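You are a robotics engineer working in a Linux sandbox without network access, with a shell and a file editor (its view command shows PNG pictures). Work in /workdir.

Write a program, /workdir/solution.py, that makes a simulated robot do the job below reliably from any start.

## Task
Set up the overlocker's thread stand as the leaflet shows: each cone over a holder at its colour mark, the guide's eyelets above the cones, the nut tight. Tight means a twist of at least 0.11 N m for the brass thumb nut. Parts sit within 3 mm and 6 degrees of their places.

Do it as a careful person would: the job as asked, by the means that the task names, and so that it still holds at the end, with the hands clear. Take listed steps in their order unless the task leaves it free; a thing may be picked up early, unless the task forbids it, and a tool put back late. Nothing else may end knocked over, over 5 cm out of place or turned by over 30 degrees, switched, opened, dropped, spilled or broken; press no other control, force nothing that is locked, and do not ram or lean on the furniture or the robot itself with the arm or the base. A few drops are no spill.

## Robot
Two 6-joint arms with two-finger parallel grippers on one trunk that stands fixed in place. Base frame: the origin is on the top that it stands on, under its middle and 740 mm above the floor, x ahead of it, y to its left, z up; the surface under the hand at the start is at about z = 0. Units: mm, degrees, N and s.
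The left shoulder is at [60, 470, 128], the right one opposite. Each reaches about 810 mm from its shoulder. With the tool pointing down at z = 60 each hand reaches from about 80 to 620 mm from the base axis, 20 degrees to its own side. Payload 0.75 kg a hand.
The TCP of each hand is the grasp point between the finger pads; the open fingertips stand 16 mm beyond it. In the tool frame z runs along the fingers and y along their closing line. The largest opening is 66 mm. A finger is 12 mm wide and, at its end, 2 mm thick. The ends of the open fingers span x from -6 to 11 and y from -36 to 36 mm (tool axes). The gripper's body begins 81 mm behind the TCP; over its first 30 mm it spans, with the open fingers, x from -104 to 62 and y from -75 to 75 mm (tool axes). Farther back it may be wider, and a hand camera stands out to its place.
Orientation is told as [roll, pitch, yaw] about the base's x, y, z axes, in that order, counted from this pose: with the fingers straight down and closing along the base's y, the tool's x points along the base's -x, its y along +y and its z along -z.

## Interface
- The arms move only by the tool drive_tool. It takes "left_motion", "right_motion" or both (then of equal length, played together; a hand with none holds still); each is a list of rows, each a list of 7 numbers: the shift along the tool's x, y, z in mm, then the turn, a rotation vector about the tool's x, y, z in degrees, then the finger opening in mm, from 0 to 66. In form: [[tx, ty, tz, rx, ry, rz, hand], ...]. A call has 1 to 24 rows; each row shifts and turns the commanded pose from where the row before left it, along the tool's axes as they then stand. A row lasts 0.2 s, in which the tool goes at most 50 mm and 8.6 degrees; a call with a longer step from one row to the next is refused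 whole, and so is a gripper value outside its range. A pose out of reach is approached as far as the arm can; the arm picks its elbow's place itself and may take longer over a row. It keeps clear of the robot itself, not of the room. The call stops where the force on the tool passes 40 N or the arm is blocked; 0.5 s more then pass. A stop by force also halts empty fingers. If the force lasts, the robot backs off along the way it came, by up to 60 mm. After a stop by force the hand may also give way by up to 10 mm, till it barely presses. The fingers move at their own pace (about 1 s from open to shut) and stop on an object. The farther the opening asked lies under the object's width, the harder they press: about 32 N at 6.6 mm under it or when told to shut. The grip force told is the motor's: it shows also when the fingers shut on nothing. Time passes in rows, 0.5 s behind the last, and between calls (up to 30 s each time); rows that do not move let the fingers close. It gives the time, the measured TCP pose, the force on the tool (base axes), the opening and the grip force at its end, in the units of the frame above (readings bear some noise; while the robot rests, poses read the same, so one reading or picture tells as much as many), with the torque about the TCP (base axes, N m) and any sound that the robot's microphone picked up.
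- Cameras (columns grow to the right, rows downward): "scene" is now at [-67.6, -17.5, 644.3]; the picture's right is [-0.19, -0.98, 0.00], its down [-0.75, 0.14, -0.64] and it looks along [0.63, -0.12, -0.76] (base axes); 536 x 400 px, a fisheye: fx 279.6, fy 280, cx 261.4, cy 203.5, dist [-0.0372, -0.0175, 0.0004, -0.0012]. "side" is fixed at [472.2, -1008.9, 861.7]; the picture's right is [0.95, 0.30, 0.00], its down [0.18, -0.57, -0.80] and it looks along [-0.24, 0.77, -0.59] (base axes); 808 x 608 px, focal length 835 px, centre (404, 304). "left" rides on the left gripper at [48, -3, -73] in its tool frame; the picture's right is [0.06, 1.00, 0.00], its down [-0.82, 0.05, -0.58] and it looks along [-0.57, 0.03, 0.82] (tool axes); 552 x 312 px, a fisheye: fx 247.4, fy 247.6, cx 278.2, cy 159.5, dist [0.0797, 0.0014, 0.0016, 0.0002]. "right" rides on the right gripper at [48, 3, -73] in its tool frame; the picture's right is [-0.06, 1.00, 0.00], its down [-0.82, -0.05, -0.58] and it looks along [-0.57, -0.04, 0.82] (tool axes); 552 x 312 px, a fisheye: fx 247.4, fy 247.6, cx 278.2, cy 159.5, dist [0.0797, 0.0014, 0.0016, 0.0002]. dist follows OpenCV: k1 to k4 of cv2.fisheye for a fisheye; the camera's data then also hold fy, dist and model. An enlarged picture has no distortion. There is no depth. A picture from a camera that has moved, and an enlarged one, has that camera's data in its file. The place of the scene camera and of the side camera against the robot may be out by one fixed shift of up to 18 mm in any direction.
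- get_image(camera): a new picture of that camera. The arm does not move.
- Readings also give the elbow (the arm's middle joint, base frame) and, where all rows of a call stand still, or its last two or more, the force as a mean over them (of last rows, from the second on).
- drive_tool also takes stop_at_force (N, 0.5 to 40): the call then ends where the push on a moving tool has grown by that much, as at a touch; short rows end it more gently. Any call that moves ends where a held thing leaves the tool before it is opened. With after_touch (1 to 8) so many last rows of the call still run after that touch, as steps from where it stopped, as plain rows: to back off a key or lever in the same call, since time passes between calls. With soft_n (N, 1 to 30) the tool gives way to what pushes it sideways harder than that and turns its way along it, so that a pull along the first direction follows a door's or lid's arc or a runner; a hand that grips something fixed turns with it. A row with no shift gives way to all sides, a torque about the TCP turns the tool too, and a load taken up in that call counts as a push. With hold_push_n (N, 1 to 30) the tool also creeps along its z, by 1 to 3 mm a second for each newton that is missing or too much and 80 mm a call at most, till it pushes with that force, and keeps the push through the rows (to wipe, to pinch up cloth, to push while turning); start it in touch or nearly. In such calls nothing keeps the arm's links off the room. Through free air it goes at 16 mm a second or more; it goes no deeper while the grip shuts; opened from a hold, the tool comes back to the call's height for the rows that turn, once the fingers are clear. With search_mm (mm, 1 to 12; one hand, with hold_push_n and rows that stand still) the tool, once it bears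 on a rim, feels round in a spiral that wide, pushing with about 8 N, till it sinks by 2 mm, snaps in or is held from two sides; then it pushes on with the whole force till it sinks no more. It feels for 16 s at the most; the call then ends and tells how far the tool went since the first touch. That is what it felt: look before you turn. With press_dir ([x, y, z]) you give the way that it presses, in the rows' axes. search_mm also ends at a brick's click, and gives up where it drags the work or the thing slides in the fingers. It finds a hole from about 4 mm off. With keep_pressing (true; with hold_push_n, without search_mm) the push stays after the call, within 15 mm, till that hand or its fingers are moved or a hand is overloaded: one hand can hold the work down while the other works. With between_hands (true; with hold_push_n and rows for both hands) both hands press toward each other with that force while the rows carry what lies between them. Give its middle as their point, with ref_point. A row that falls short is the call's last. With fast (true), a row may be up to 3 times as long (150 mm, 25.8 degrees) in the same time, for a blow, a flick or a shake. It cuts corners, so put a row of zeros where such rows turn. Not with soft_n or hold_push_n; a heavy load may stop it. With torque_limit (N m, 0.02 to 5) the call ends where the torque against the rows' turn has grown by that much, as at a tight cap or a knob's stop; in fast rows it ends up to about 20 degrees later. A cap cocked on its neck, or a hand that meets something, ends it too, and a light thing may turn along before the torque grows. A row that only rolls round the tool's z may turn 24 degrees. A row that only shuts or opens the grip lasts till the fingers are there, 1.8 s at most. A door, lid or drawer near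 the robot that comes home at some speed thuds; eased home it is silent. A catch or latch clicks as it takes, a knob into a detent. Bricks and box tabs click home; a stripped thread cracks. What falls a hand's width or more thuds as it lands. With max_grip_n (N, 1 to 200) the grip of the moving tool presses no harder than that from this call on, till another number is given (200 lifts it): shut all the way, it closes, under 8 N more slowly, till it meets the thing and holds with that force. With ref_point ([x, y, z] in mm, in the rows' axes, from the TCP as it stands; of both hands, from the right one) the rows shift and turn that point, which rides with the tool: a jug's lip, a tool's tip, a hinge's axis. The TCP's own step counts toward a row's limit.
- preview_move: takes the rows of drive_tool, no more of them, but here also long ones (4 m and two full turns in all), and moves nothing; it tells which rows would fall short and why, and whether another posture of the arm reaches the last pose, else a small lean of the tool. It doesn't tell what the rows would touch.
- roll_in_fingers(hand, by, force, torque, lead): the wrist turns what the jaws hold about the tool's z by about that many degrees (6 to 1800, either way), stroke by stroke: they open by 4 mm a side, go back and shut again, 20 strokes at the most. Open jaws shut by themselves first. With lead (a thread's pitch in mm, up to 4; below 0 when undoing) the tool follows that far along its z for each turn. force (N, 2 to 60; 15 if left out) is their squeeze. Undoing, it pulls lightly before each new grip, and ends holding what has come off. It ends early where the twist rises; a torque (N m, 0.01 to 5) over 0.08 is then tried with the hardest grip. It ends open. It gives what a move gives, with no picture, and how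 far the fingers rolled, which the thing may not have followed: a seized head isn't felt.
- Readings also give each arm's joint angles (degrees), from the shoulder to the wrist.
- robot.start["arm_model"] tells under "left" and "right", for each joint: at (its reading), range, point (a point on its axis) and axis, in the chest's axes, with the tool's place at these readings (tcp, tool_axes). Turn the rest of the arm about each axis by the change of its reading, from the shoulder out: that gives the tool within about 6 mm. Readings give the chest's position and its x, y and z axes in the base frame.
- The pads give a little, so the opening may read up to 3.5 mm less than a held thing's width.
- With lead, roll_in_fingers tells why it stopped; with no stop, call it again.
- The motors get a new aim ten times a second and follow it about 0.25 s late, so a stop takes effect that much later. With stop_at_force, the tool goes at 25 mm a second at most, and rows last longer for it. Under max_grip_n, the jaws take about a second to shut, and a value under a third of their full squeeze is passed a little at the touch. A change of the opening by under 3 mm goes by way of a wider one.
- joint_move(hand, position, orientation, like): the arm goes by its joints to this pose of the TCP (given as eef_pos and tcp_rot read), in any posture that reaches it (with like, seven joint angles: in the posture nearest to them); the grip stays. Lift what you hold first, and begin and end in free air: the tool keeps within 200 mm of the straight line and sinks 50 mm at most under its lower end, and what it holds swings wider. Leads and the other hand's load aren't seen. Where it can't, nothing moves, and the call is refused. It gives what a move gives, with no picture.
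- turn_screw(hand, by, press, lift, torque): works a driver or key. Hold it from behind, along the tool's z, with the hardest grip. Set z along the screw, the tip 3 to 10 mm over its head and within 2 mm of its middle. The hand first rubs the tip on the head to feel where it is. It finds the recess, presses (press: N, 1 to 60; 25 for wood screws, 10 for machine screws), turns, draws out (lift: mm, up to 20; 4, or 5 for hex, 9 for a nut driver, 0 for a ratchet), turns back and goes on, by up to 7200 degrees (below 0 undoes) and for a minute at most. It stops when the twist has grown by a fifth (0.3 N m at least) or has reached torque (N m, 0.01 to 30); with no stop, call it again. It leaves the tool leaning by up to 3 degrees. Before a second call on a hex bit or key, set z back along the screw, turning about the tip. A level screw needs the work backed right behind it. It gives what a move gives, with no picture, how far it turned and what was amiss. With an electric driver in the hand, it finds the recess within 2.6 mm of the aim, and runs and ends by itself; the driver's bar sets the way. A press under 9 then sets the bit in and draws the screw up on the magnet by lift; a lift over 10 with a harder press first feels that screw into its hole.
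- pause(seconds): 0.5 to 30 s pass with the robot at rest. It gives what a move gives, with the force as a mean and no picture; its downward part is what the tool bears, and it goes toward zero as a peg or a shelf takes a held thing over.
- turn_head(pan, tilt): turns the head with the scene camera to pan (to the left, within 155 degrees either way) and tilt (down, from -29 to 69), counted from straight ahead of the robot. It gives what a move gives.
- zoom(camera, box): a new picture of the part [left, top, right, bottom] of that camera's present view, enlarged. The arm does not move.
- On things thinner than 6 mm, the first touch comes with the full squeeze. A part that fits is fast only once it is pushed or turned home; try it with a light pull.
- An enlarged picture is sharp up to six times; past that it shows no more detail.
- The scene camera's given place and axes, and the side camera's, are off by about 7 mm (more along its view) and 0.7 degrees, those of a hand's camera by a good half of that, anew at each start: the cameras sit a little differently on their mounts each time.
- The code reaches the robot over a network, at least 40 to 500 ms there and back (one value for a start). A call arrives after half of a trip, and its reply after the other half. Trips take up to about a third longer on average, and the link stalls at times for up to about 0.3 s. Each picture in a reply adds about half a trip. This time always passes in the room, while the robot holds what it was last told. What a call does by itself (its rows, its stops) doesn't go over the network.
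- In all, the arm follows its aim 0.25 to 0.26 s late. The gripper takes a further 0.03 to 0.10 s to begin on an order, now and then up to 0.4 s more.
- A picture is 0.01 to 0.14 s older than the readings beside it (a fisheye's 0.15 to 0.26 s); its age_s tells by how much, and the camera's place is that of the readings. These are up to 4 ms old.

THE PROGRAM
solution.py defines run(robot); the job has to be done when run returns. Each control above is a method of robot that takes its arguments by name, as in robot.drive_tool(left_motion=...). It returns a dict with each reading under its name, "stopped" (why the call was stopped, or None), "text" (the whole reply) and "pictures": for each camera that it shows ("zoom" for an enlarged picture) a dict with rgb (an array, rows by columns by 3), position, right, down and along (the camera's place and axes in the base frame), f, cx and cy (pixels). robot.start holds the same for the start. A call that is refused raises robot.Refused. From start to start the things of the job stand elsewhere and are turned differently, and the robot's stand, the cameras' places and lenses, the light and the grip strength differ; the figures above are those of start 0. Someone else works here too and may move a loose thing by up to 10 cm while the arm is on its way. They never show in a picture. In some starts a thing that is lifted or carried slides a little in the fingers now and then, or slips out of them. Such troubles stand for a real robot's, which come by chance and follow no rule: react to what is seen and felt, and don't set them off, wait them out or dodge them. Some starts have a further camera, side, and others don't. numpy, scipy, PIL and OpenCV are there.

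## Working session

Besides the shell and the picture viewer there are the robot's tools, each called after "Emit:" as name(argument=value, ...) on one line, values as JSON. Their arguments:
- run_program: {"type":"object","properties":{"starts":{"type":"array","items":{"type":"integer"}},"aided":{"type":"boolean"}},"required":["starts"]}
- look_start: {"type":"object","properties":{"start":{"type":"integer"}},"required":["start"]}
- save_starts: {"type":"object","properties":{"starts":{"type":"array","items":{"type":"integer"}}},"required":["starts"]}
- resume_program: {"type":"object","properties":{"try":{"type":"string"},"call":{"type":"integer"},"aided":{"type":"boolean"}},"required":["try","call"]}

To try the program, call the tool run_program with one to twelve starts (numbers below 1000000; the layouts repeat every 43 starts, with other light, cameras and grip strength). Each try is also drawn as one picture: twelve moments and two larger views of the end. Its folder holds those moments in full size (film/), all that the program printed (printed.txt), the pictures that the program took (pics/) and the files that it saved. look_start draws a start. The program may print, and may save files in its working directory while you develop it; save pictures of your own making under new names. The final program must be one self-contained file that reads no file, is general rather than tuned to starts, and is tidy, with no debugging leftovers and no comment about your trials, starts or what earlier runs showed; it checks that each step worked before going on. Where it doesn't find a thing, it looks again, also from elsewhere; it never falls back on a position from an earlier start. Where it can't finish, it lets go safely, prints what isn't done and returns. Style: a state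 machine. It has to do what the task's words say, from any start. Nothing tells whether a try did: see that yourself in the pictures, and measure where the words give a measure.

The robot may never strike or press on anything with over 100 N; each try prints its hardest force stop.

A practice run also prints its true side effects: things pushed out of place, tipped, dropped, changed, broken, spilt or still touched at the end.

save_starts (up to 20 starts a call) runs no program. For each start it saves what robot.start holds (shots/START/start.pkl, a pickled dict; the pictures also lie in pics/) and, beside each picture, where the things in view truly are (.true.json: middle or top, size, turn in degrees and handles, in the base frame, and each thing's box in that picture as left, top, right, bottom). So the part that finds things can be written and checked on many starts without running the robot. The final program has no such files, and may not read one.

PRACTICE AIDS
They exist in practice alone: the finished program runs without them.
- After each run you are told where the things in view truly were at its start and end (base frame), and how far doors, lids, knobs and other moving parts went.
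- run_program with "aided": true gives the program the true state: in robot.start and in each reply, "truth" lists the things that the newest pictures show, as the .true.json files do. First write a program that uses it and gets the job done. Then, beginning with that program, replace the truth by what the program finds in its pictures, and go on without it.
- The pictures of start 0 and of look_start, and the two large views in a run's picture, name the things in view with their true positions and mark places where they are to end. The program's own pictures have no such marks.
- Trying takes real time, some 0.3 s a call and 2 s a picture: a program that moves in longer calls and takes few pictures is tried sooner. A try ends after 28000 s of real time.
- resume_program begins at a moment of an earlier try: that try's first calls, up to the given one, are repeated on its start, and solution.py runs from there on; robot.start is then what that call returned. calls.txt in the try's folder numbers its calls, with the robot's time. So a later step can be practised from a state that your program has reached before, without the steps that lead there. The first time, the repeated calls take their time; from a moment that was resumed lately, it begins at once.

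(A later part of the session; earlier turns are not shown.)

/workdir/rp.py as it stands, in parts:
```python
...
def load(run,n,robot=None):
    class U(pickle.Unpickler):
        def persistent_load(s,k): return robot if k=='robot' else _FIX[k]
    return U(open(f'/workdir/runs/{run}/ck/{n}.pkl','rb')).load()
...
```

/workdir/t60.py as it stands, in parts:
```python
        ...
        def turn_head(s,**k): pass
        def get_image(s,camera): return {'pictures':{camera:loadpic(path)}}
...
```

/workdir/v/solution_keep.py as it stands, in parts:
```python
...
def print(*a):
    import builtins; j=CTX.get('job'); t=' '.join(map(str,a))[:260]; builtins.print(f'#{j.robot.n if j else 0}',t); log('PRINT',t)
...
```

```bash
cd /workdir && cat src/e_arm.py
```

```text
class Trouble(Exception):
    """A step did not work out."""


class Stopped(Trouble):
    """A move ended early."""


OPEN = 66.0
ROW_MM, ROW_DEGREES, CALL_ROWS = 32.0, 7.0, 24
# How far friction and weight hold each joint off its aim while it turns up and while it turns
# down: a fixed share, and a share for each 100 mm of the lever at which the hand hangs.
LAG = np.array([[-0.13, -0.55, 0.15, -0.22, -0.3, -0.12], [0.18, 0.15, 1.0, 0.16, 0.15, 0.18]])
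LAG_BY_LEVER = np.array([[0, 0.13, 0, 0.3, 0.3, 0], [0, 0.43, 0, 0.3, 0.3, 0]])
# In fine work the foot and the wrist steer, and the shoulder lowers. Where the forearm is rolled
# so that the wrist steers poorly, the elbow stands in for it.
STEERING = ([0, 4, 1], [0, 2, 1])


class Arm:
    """One arm with its camera. It takes true poses in the table's frame.

    The joints' zero points, the camera's mount and the arm's foot are calibrated against what
    the camera sees of the fingers and of the stand."""

    def __init__(self, robot, hand):
        self.robot, self.hand = robot, hand
        start = robot.start
        self.chain = Chain(start["arm_model"][hand], pose(start["chest position"]))
        self.read(start)
        self.lens = View(start["pictures"][hand])
        self.told_mount = inv(read_tool(start, hand)) @ self.lens.pose
        self.mount, self.offsets, self.foot = self.told_mount, np.zeros(6), np.zeros(3)
        self.finger_fits, self.sightings = [], []
        self.learnt_lag = np.zeros((2, 6))
        self.aim, self.aim_opening = self.q, OPEN
        self.failures = collections.Counter()   # by the kind of part and the lean of the grip

    def read(self, reply):
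        told = np.array(reply[self.hand + "_joint angles"], float)[JOINTS]
        q = self.chain.inverse(read_tool(reply, self.hand), told)
        self.q = told if q is None else q
        self.opening = reply[self.hand + "_opening"]
        self.reply = reply
        return reply

    def tool_at(self, q):
        return shifted(self.chain.forward(q + self.offsets), self.foot)

    @property
    def tool(self):
        return self.tool_at(self.q)

    def calibrate(self):
        """Fits the joints' zero points, the camera's mount and the foot to all that was seen."""
        def whitener(information, floor):
            spread = 0.5 * np.linalg.inv(information) + np.diag(np.square(floor))
            return np.linalg.cholesky(np.linalg.inv(spread)).T

        floor = vec(0.4, 0.4, 0.4, 0.08, 0.08, 0.08)
        fingers = [(inv(f.pose), whitener(f.information, 0.3 * floor)) for f in self.finger_fits]
        floors = [floor] * (len(self.sightings) - 1) + [0.2 * floor]    # the newest counts most
        stands = [(q, seen, stand, whitener(information, least))
                  for (q, seen, stand, information), least in zip(self.sightings, floors)]

        def misses(x):
            self.offsets, self.mount, self.foot = x[:6], self.told_mount @ twist(x[6:12]), x[12:]
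            rows = [x / np.r_[np.full(6, 3.0), 6, 6, 6, 0.6, 0.6, 0.6, 12, 12, 1.5]]
            rows += [weigh @ untwist(seen @ inv(self.mount)) for seen, weigh in fingers]
            rows += [weigh @ untwist(seen @ inv(self.tool_at(q) @ self.mount) @ stand)
                     for q, seen, stand, weigh in stands]
            return np.concatenate(rows)

        x = np.r_[self.offsets, untwist(inv(self.told_mount) @ self.mount), self.foot]
        for _ in range(3):
            miss = misses(x)
            slope = np.array([misses(x + 0.01 * step) - miss for step in np.eye(len(x))]).T / 0.01
            weight = np.ones(len(miss))
            for _ in range(4):
                step = np.linalg.lstsq(slope * weight[:, None], -miss * weight, rcond=None)[0]
                weight = (1 + ((miss + slope @ step) / 3) ** 2) ** -0.5
            x = x + step
            if np.abs(step).max() < 0.3:
                break
        misses(x)

    def solve(self, tool, seed=None):
        """The joint readings that put the tool at a true pose, or None."""
        q = self.chain.inverse(shifted(tool, -self.foot), None if seed is None else seed + self.offsets)
        return None if q is None else q - self.offsets

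    def slack(self, tool):
        """How far the arm is from its full stretch with the tool at a true pose."""
        return self.chain.slack(shifted(tool, -self.foot))

    def drawn_in(self, tool, distance, slack=4.0):
        """The pose moved toward the shoulder by this much, or as much more as brings it in reach."""
        inward = unit((self.chain.shoulder - tool[:3, 3]) * (1, 1, 0))
        distance = min(distance, max(0, norm((self.chain.shoulder - tool[:3, 3])[:2]) - 230))
        while self.slack(shifted(tool, inward * distance)) < slack and distance < 300:
            distance += 5
        return shifted(tool, inward * distance)

    def band(self, q):
        """The two ends of the range in which friction holds each joint off its aim."""
        tool, points, axes = self.chain.frames(q)
        lever = np.sum(np.cross(UP, apply(tool, (0, 0, -100)) - points) * axes, 1) / 100
        return LAG + LAG_BY_LEVER * lever + self.learnt_lag

    def drive(self, aims, opening=None, **options):
        """Plays one row for each set of aimed joint angles."""
        self.aim_opening = self.aim_opening if opening is None else opening
        aims = self.paced(aims)
        for first in range(0, len(aims), CALL_ROWS):
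            poses = [self.chain.forward(q) for q in [self.aim, *aims[first:first + CALL_ROWS]]]
            rows = [[*untwist(inv(a) @ b).tolist(), float(self.aim_opening)]
                    for a, b in zip(poses, poses[1:])]
            reply = self.read(self.robot.drive_tool(**{self.hand + "_motion": rows}, **options))
            self.aim = self.q if reply["stopped"] else aims[first + len(rows) - 1]
            if reply["stopped"]:
                raise Stopped(reply["stopped"])
            if "out of reach" in reply["text"]:
                self.sync()
                raise Stopped(f"the {self.hand} arm falls short")

    def aims_for(self, path):
        """Aims that lead the joints along a path, their friction allowed for."""
        aims, q, lag = [], self.q, self.q - self.aim
        for ahead in path:
            lag = np.clip(lag - 12 * (ahead - q), *self.band(ahead))
            aims.append(ahead - lag)
            q = ahead
        return aims

    def joints_for(self, tools):
        path = [self.q]
        for tool in tools:
            path.append(self.solve(tool, path[-1]))
            if path[-1] is None:
                raise Trouble(f"the {self.hand} arm cannot reach {tool[:3, 3].round()}")
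        return path[1:]

    def can_follow(self, tools):
        """Whether the joints stay within their ranges on the way through some poses."""
        least = min(2, self.chain.spare(self.q) - 0.3)
        with contextlib.suppress(Trouble):
            return all(self.chain.spare(q) > least for q in self.joints_for(tools))
        return False

    def paced(self, aims):
        """The same aims, with more between those that lie too far apart for one row."""
        out, ahead = [self.aim], list(aims)
        while ahead:
            step = untwist(inv(self.chain.forward(out[-1])) @ self.chain.forward(ahead[0]))
            if norm(step[:3]) > 48 or norm(step[3:]) > 8.3:
                ahead.insert(0, (out[-1] + ahead[0]) / 2)
            else:
                out.append(ahead.pop(0))
        return out[1:]

    def follow(self, path, opening=None, free=True):
        """Leads the joints along a path. In free air, where they end tells of their friction."""
        aims = self.aims_for(path)
        self.drive(aims + aims[-1:], opening)
        if free and self.slack(self.tool) > 8:
            at_edge = np.abs(path[-1] - aims[-1] - self.band(path[-1])) < 1e-6
            low, high = LAG + self.learnt_lag + 0.4 * at_edge * np.clip(self.q - path[-1], -0.6, 0.6)
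            half = np.maximum(high - low, 0.4 * (LAG[1] - LAG[0])) / 2
            self.learnt_lag = np.clip((low + high) / 2 + np.outer((-1, 1), half) - LAG, -1.2, 1.2)

    def between(self, a, b, share):
        """A pose on the way from a to b that swings round the shoulder."""
        ends = []
        for tool in (a, b):
            out = tool[:3, 3] - self.chain.shoulder
            own = rot(-UP * heading(out)) @ tool[:3, :3]
            yaw = heading(np.cross(own[:, 1], UP))
            ends.append(np.r_[norm(out[:2]), heading(out), tool[2, 3], yaw,
                              rotvec(rot(-UP * yaw) @ own @ TOOL_DOWN)])
        radius, bearing, height, yaw, *lean = ends[0] + share * (ends[1] - ends[0])
        place = self.chain.shoulder * (1, 1, 0) + radius * level(bearing) + height * UP
        return pose(place, rot(UP * (bearing + yaw)) @ rot(lean) @ TOOL_DOWN)

    def route(self, corners, pace=1.0):
        """Poses, one a row, through the corners; it starts and ends gently."""
        path = []
        for a, b in zip(corners, corners[1:]):
            middle = self.between(a, b, 0.5)
            steps = [untwist(inv(p) @ q) for p, q in ((a, middle), (middle, b))]
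            rows = sum(max(norm(s[:3]) / ROW_MM, norm(s[3:]) / ROW_DEGREES) for s in steps) / pace
            if rows < 1e-3:
                continue
            speeds = np.minimum(1, 0.34 * (1 + np.arange(math.ceil(rows) + 2)))
            speeds = np.minimum(speeds, speeds[::-1])
            path += [self.between(a, b, share) for share in np.cumsum(speeds) / speeds.sum()]
        return path

    def move(self, *corners, opening=None, pace=1.0, free=True):
        tools = self.route([self.tool, *corners], pace) or corners[-1:]
        self.follow(self.joints_for(tools), opening, free)

    def steering(self, point):
        """The steering joints, and how a point of the tool moves for a degree of each."""
        tool, jacobian = self.chain.jacobian(self.q + self.offsets)
        slope = jacobian[:3] + np.cross(np.radians(jacobian[3:].T), tool[:3, :3] @ point).T
        by_wrist, by_elbow = (abs(np.linalg.det(slope[:, joints])) for joints in STEERING)
        joints = STEERING[int(by_wrist < 0.2 * by_elbow)]
        return joints, slope[:, joints]

    def raised(self, tool, height):
        """The pose from which the shoulder alone lowers the tool by so much to the given one."""
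        q = self.joints_for([tool])[0]
        q[1] += height / self.chain.jacobian(q)[1][2, 1]
        return self.tool_at(q)

    def creep(self, point, target, gap, tolerance):
        """Steers a point of the tool to where the shoulder alone takes it down the gap to a target."""
        for _ in range(12):
            joints, slope = self.steering(point)
            turns = np.linalg.solve(slope, target - apply(self.tool, point))
            height = -slope[2, 2] * turns[2]
            if norm(slope[:, :2] @ turns[:2]) < tolerance and 0 < height < gap + 1.5:
                return True
            wanted = height > (gap + 1, gap + 1, gap + 1)
            wanted[:2] = np.linalg.norm(slope * turns, axis=0)[:2] > 0.5 * tolerance
            turns[2] = np.clip(gap - height, -3, 3) / slope[2, 2] * (wanted[2] or height <= 0)
            step = np.zeros(6)
            step[joints] = turns * (0.8 * wanted[0], 0.8 * wanted[1], 1)
            self.follow([self.q + step])
        return False

    def lower(self, depth):
        """Lowers the shoulder's aim: the tool sinks by depth, or presses with about half as many N."""
        step = np.eye(6)[1] * -depth / self.chain.jacobian(self.q + self.offsets)[1][2, 1]
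        count = math.ceil(abs(depth) / 2)
        self.follow([self.q + step * (i + 1) / count for i in range(count)], free=False)

    def settle(self, depth):
        """Lowers the tool by depth in small steps, or till its load bears on something."""
        for _ in range(math.ceil(depth / 6)):
            height = self.tool[2, 3]
            self.lower(6)
            if height - self.tool[2, 3] < 2:
                break

    def stir(self, point, radius, phase):
        """Leads the aim of a point of the tool once round a level circle, and back."""
        (joints, slope), aims = self.steering(point), []
        for angle in phase + np.arange(0, 361, 45):
            aims.append(self.aim.copy())
            aims[-1][joints] += np.linalg.solve(slope, radius * level(angle))
        self.drive(aims + [self.aim])

    def wind(self, tools, torque):
        """Turns what the fingers hold through some poses; True if it resists with this torque."""
        aims = self.aims_for(self.joints_for(tools))
        try:
            self.drive(aims + aims[-1:], torque_limit=torque)
        except Stopped as stop:
            if "torque" not in str(stop):
                raise
            return True
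        return False

    def relax(self):
        """Takes the aim to where the joints stand, so that the tool presses on nothing."""
        self.drive(list(np.linspace(self.aim, self.q - self.band(self.q).mean(0), 3)[1:]))

    def grip(self, opening):
        self.drive([self.aim], opening)

    def holds(self):
        return self.aim_opening == 0 and self.opening > 3

    def withdraw(self, distance=50.0):
        """Opens the hand and draws it back along its fingers."""
        if self.aim_opening == 0:
            self.relax()
            self.grip(min(OPEN, self.opening + 16))
        self.move(self.drawn_in(backed(self.tool, 20), 0), pace=0.3, free=False)
        self.move(self.drawn_in(backed(self.tool, distance - 20), 0), opening=OPEN, pace=0.6)

    def put_down(self, depth):
        """Lowers the hand by depth, or till its load touches something."""
        tools = self.route([self.tool, shifted(self.tool, -depth * UP)], pace=0.2)
        with contextlib.suppress(Stopped):
            self.drive(self.aims_for(self.joints_for(tools)), stop_at_force=20)

    def sync(self, q=None):
        """Gives the joints a known aim, for q or for where they stand. Rows let the aim drift."""
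        q = self.q if q is None else q
        aim = q - self.band(q).mean(0)
        told = self.chain.forward(aim)
        angles = Rotation.from_matrix(told[:3, :3] @ TOOL_DOWN).as_euler("xyz", degrees=True)
        with contextlib.suppress(self.robot.Refused):
            self.read(self.robot.joint_move(hand=self.hand, position=told[:3, 3].tolist(),
                                            orientation=angles.tolist(),
                                            like=np.insert(q, 2, 0).tolist()))
            self.aim = aim

    def unflip(self):
        """Takes a wrist that has flipped over back to its usual posture, high over the table."""
        if self.q[4] < 0 or abs(self.q[3]) > 135:
            self.move(self.drawn_in(shifted(self.tool, UP * (330 - self.tool[2, 3])), 0, slack=45))
            self.sync(self.solve(self.tool))

    def parking(self):
        bearing = math.copysign(12, self.chain.shoulder[1])
        place = self.chain.shoulder * (1, 1, 0) + 240 * level(bearing) + 250 * UP
        return pose(place, tool_rotation(bearing))

    def parked(self):
        return norm((self.tool - self.parking())[:3, 3]) < 25
```

```bash
cd /workdir && cp solution.py solution_final2.py && cat > solution.py <<'E'
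def run(robot):
    s=robot.start
    print(s['text'][:1500])
    robot.turn_head(pan=15,tilt=45)
    robot.get_image(camera='scene'); robot.get_image(camera='left')
    try: robot.get_image(camera='side')
    except Exception as e: print(e)
E
python3 - <<'E'
import json
for n in (247,261,263):
    j=json.load(open(f'/workdir/runs/062_start325/pics/{n}_zoom.json')); print(n,{k:j[k] for k in j if k in('position','along','camera','time')})
E
```

```text
247 {'position': [430.7, 113.1, 143.7], 'along': [0.4956, -0.3985, -0.7716]}
261 {'position': [381.7, 89.5, 104.4], 'along': [0.4374, -0.444, -0.782]}
263 {'position': [382.1, 89.7, 104.5], 'along': [0.4374, -0.4441, -0.7819]}
```

Emit:
resume_program(try="062_start325", call=222)

```text
start 325: the program ran to its end; ended at 354 s after 4 calls; force stops 1, the hardest at 40 N; side effects: ts nut is still touched; picture: runs/063_start325/film.png
truly, at the start (base frame, mm): white cone holder middle [172.0, 108.0, 20.0], turned -31.0 degrees; white cone holder middle [320.0, 214.0, 20.0], turned -50.0 degrees; white cone holder middle [411.0, 82.0, 20.0], turned -72.0 degrees; white cone holder middle [416.0, 351.0, 20.0], turned -16.0 degrees; yellow thread cone middle [355.0, -443.0, 55.0], turned -105.0 degrees; teal thread cone middle [204.0, -320.0, 55.0], turned 5.0 degrees; black thread cone middle [252.0, -513.0, 55.0], turned -49.0 degrees; red thread cone middle [369.0, -346.0, 55.0], turned 33.0 degrees; silver lower mast middle [440.0, 235.0, 59.0], turned -90.0 degrees; black upper mast middle [440.0, 165.0, 53.0], turned -90.0 degrees; grey thread guide middle [463.0, -119.0, 7.0], turned -93.0 degrees; brass thumb nut middle [476.0, 80.0, 6.0], turned 96.0 degrees; leaflet middle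 [657.0, -188.0, 133.0], turned -93.0 degrees
truly, at the end (base frame, mm): white cone holder middle [295.0, -216.0, 36.0], turned -63.0 degrees; white cone holder middle [295.0, -60.0, 36.0], turned -72.0 degrees; white cone holder middle [295.0, -138.0, 36.0], turned -60.0 degrees; white cone holder middle [295.0, 16.0, 36.0], turned -60.0 degrees; yellow thread cone middle [355.0, -443.0, 55.0], turned -105.0 degrees; teal thread cone middle [204.0, -320.0, 55.0], turned 5.0 degrees; black thread cone middle [252.0, -513.0, 55.0], turned -49.0 degrees; red thread cone middle [369.0, -346.0, 55.0], turned 33.0 degrees; silver lower mast middle [440.0, 235.0, 59.0], turned -90.0 degrees; black upper mast middle [440.0, 165.0, 53.0], turned -90.0 degrees; grey thread guide middle [463.0, -119.0, 7.0], turned -93.0 degrees; brass thumb nut middle [426.0, 36.0, 119.0], turned 90.0 degrees; leaflet middle [657.0, -188.0, 133.0], turned -93.0 degrees
time: 351.5
left_eef_pos: [425.8, 36.0, 128.2]
left_tcp_rot: [4.1, -3.0, -52.9]
left_ft_force: [-17.2, 22.5, -8.6]
left_torque: [-0.34, -0.08, -0.04]
left_opening: 22.1
left_finger_force: 29.8
left_joint angles: [51.3, 46.6, 0.0, 36.5, -4.0, 93.9, -2.0]
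left_elbow: [222.2, 268.1, 291.0]
right_eef_pos: [299.5, -518.4, 255.2]
right_tcp_rot: [1.1, -2.0, -10.5]
right_ft_force: [0.7, 0.0, 0.3]
right_torque: [-0.02, 0.01, 0.04]
right_opening: 65.9
right_finger_force: 0.0
right_joint angles: [-12.4, -22.8, 0.0, 107.6, 1.2, 93.2, -1.9]
right_elbow: [-0.1, -457.0, 428.0]
left joints allow a turn about the tool's z of: [170.0, -170.0]
chest position: [0.3, -0.2, 127.9]
chest axes: [[1.0, 0.0, 0.0], [0.0, 1.0, 0.0], [0.0, 0.0, 1.0]]
head pan, tilt: [0.0, 56.0]
stops so far: 1, the hardest at 40 N
stopped in row 10 (left hand): the force on the tool passed its limit at 40 N (the readings are from after the stop); the commanded pose is now the measured one
```

```bash
cd /workdir && cp solution_final2.py solution.py && md5sum solution.py; ls runs/063_start325/pics | tail -12; python3 - <<'E'
from PIL import Image
import glob
fs=sorted(glob.glob('/workdir/runs/063_start325/pics/*.png'))[-3:]
ims=[Image.open(f).convert('RGB') for f in fs]; print(fs)
W=Image.new('RGB',(1400,720))
x=0
for im,f in zip(ims,fs):
    if 'side' in f: W.paste(im,(570,0))
    elif 'scene' in f: W.paste(im,(0,0))
    else: W.paste(im,(0,404))
W.save('/workdir/v/stop325.png')
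E
cat src/h_plan.py | sed -n '/^def ease/,/^class Grip/p'; sed -n '/^def find_route/,/^def [a-z_]*(/p' src/h_plan.py
```

```text
ed3a8cad7468880a2376d3df4a3a5ad2  solution.py
261_scene.json
261_scene.png
262_left.json
262_left.png
263_side.json
263_side.png
['/workdir/runs/063_start325/pics/261_scene.png', '/workdir/runs/063_start325/pics/262_left.png', '/workdir/runs/063_start325/pics/263_side.png']
def ease(arm, tools, room, balls):
    """How well an arm can take these tool poses: 1 with room to spare, under 0 not at all."""
    score = min(1.0, *(arm.slack(tool) / 20 for tool in tools))
    for tool in tools:
        if score <= 0:
            return -1.0
        score = min(score, room.clearance(arm, tool, balls) / 12)
    for tool in (tools[0], tools[-1]):
        q = arm.solve(tool) if score > 0 else None
        if q is None:
            return -1.0
        score = min(score, arm.chain.spare(q) / 8, (q[4] - 8) / 12)
    return score


def find_route(arm, goal, room, balls, least_height=0.0):
    """Corners of a low way to a pose that keeps the hand and its load clear of things."""
    start, best = arm.tool, (-math.inf, None)
    lowest = max(least_height, min(start[2, 3], goal[2, 3]))
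    # Near its two ends a way may be as tight as the ends themselves are.
    ends = [(end, max(0, MARGIN - room.clearance(arm, end, balls))) for end in (start, goal)]
    for height, pull in itertools.product(lowest + np.arange(0, 260, 20), (0, 50, 110, 180, 400)):
        cost = 0.02 * (height - lowest) + 0.015 * pull
        for first, last in [(pull, 0), (0, pull), (pull, pull)] if pull else [(0, 0)]:
            score = MARGIN - cost
            if score <= best[0]:
                continue
            corners = [arm.drawn_in(shifted(end, UP * max(0, height - end[2, 3])), inward)
                       for end, inward in ((start, first), (goal, last))] + [goal]
            tools = arm.route([start] + corners, pace=0.6)
            for tool in tools:
                grace = max(tight - 0.3 * norm((tool - end)[:3, 3]) for end, tight in ends)
                score = min(score, room.clearance(arm, tool, balls) + max(grace, 0) - cost)
                if score <= best[0] or arm.slack(tool) < min(2, arm.slack(start) - 1):
                    break
            else:
                best = (score, corners, cost) if arm.can_follow(tools) else best
    if best[1] is None or best[0] + best[2] < 6:
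        raise Trouble(f"the {arm.hand} arm has no free way to {goal[:3, 3].round()}")
    return best[1]


def views_of(arms, place, things):
    """Arms with poses from which their cameras look down on a place, the clearest first."""
    room, ring = Room(things), place + [40 * level(a) for a in range(0, 360, 30)]
    views = []
    for arm, askew in itertools.product(arms, (0, 50, -50, 100, -100)):
        for lean in (-20, -5, 10, 25):
            turn = tool_rotation(heading(place - arm.chain.shoulder) + askew, lean) @ arm.mount[:3, :3]
            eye = place - 290 * turn[:, 2]
            tool = pose(eye, turn) @ inv(arm.mount)
            if ease(arm, [tool], room, hand_balls(OPEN)) > 0.7:
                cost = covered(eye, ring, things).mean() + 0.006 * lean + 0.001 * abs(askew)
                views.append((cost, arm, tool))
                break
    return [view[1:] for view in sorted(views, key=lambda view: view[0])]


class Grip:
def find_route(arm, goal, room, balls, least_height=0.0):
    """Corners of a low way to a pose that keeps the hand and its load clear of things."""
    start, best = arm.tool, (-math.inf, None)
    lowest = max(least_height, min(start[2, 3], goal[2, 3]))
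    # Near its two ends a way may be as tight as the ends themselves are.
    ends = [(end, max(0, MARGIN - room.clearance(arm, end, balls))) for end in (start, goal)]
    for height, pull in itertools.product(lowest + np.arange(0, 260, 20), (0, 50, 110, 180, 400)):
        cost = 0.02 * (height - lowest) + 0.015 * pull
        for first, last in [(pull, 0), (0, pull), (pull, pull)] if pull else [(0, 0)]:
            score = MARGIN - cost
            if score <= best[0]:
                continue
            corners = [arm.drawn_in(shifted(end, UP * max(0, height - end[2, 3])), inward)
                       for end, inward in ((start, first), (goal, last))] + [goal]
            tools = arm.route([start] + corners, pace=0.6)
            for tool in tools:
                grace = max(tight - 0.3 * norm((tool - end)[:3, 3]) for end, tight in ends)
                score = min(score, room.clearance(arm, tool, balls) + max(grace, 0) - cost)
                if score <= best[0] or arm.slack(tool) < min(2, arm.slack(start) - 1):
                    break
            else:
                best = (score, corners, cost) if arm.can_follow(tools) else best
    if best[1] is None or best[0] + best[2] < 6:
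        raise Trouble(f"the {arm.hand} arm has no free way to {goal[:3, 3].round()}")
    return best[1]


def views_of(arms, place, things):
```

View /workdir/v/stop325.png

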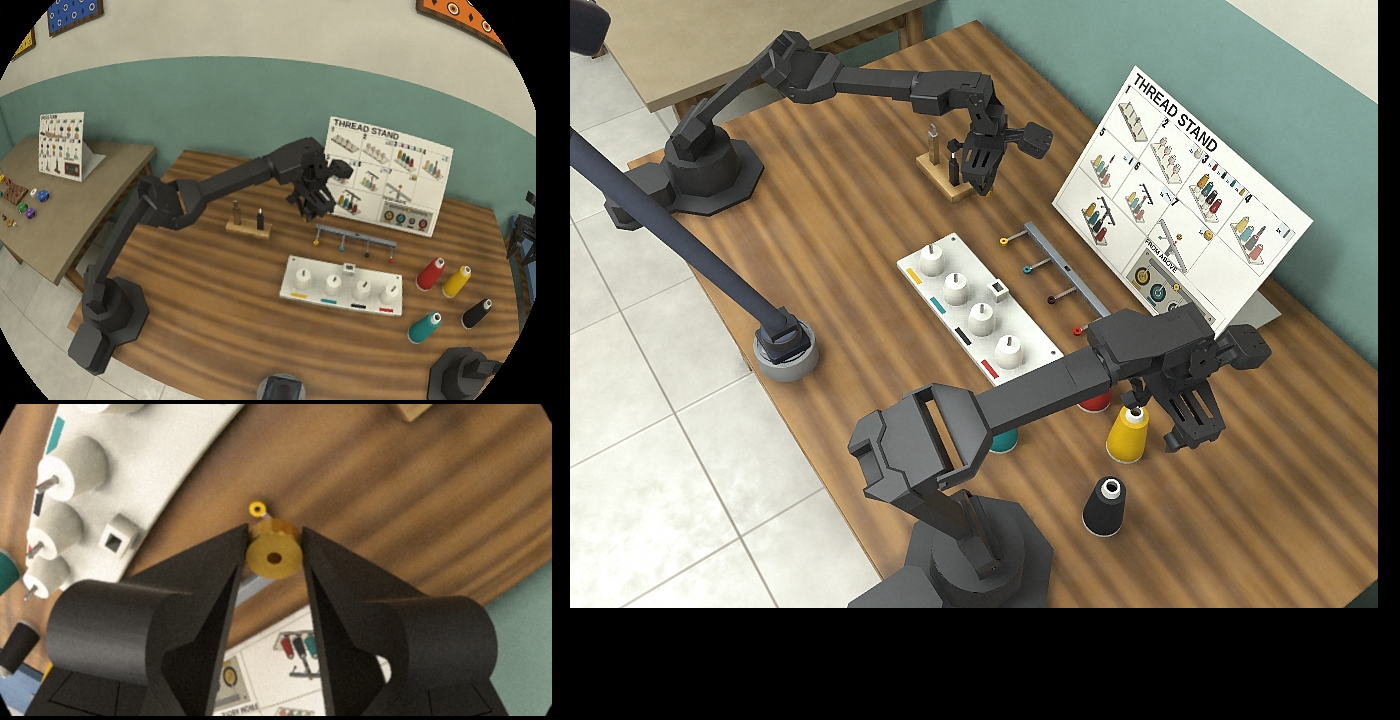

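```bash
cd /workdir && cmp solution.py runs/062_start42/solution.py && echo same-as-tested; head -32 solution.py; echo ...; grep -n -i -E "trial|debug|todo|start [0-9]|earlier run|pickle|open\(|truth|/workdir" solution.py; grep -n "print(" solution.py
```

```text
same-as-tested
"""Sets up an overlocker's thread stand: holders, cones, two masts, the guide and the nut.

The head camera maps the table. The hand cameras then measure, by fitting edge models of the
parts to their pictures, where a part lies, how it sits in the fingers and where its seat is.
Poses are 4x4 matrices; units are mm, degrees and N.
"""
import collections
import contextlib
import copy
import itertools
import math

import cv2
import numpy as np
from scipy.spatial import ConvexHull
from scipy.spatial.transform import Rotation

# ---------------------------------------------------------------------------------- geometry

X_AXIS, Y_AXIS, UP = np.eye(3)
TOOL_DOWN = np.diag([-1.0, 1.0, -1.0])


def vec(*values):
    return np.array(values, float)


def norm(v):
    return float(np.linalg.norm(v))


def unit(v):
...
1984:            print(f"{state.__name__}: {trouble}")
2529:        print("Not done: " + "; ".join(undone) if undone else "The thread stand is set up.")
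```

```bash
cd /workdir && python3 - <<'E'
from PIL import Image
import glob
ss=[42,315,317,319,321,323,325,327,329,333,340,342]
W=Image.new('RGB',(1400,1050))
for i,s in enumerate(ss):
    f=sorted(glob.glob(f'runs/062_start{s}/film/*.png'))[-1]
    im=Image.open(f).convert('RGB'); w,h=im.size
    W.paste(im.crop((int(.3*w),int(.2*h),int(.76*w),int(.2*h)+int(.46*w))).resize((350,350),Image.LANCZOS),(350*(i%4),350*(i//4)))
W.save('v/ends062.png')
E
```

```text
(no output)
```

View /workdir/v/ends062.png

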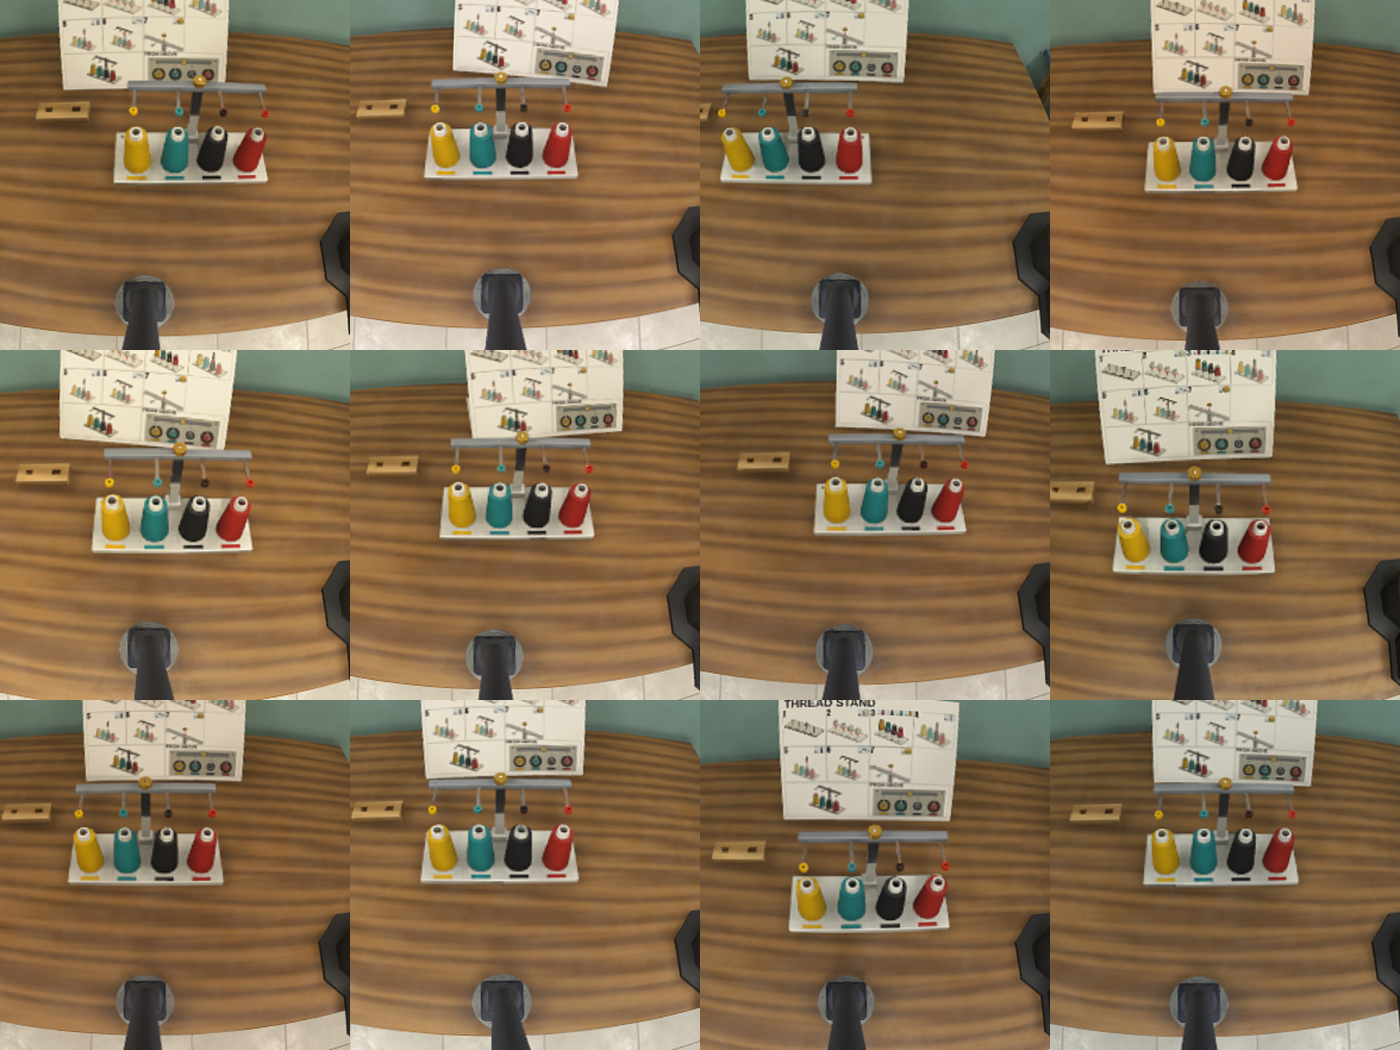

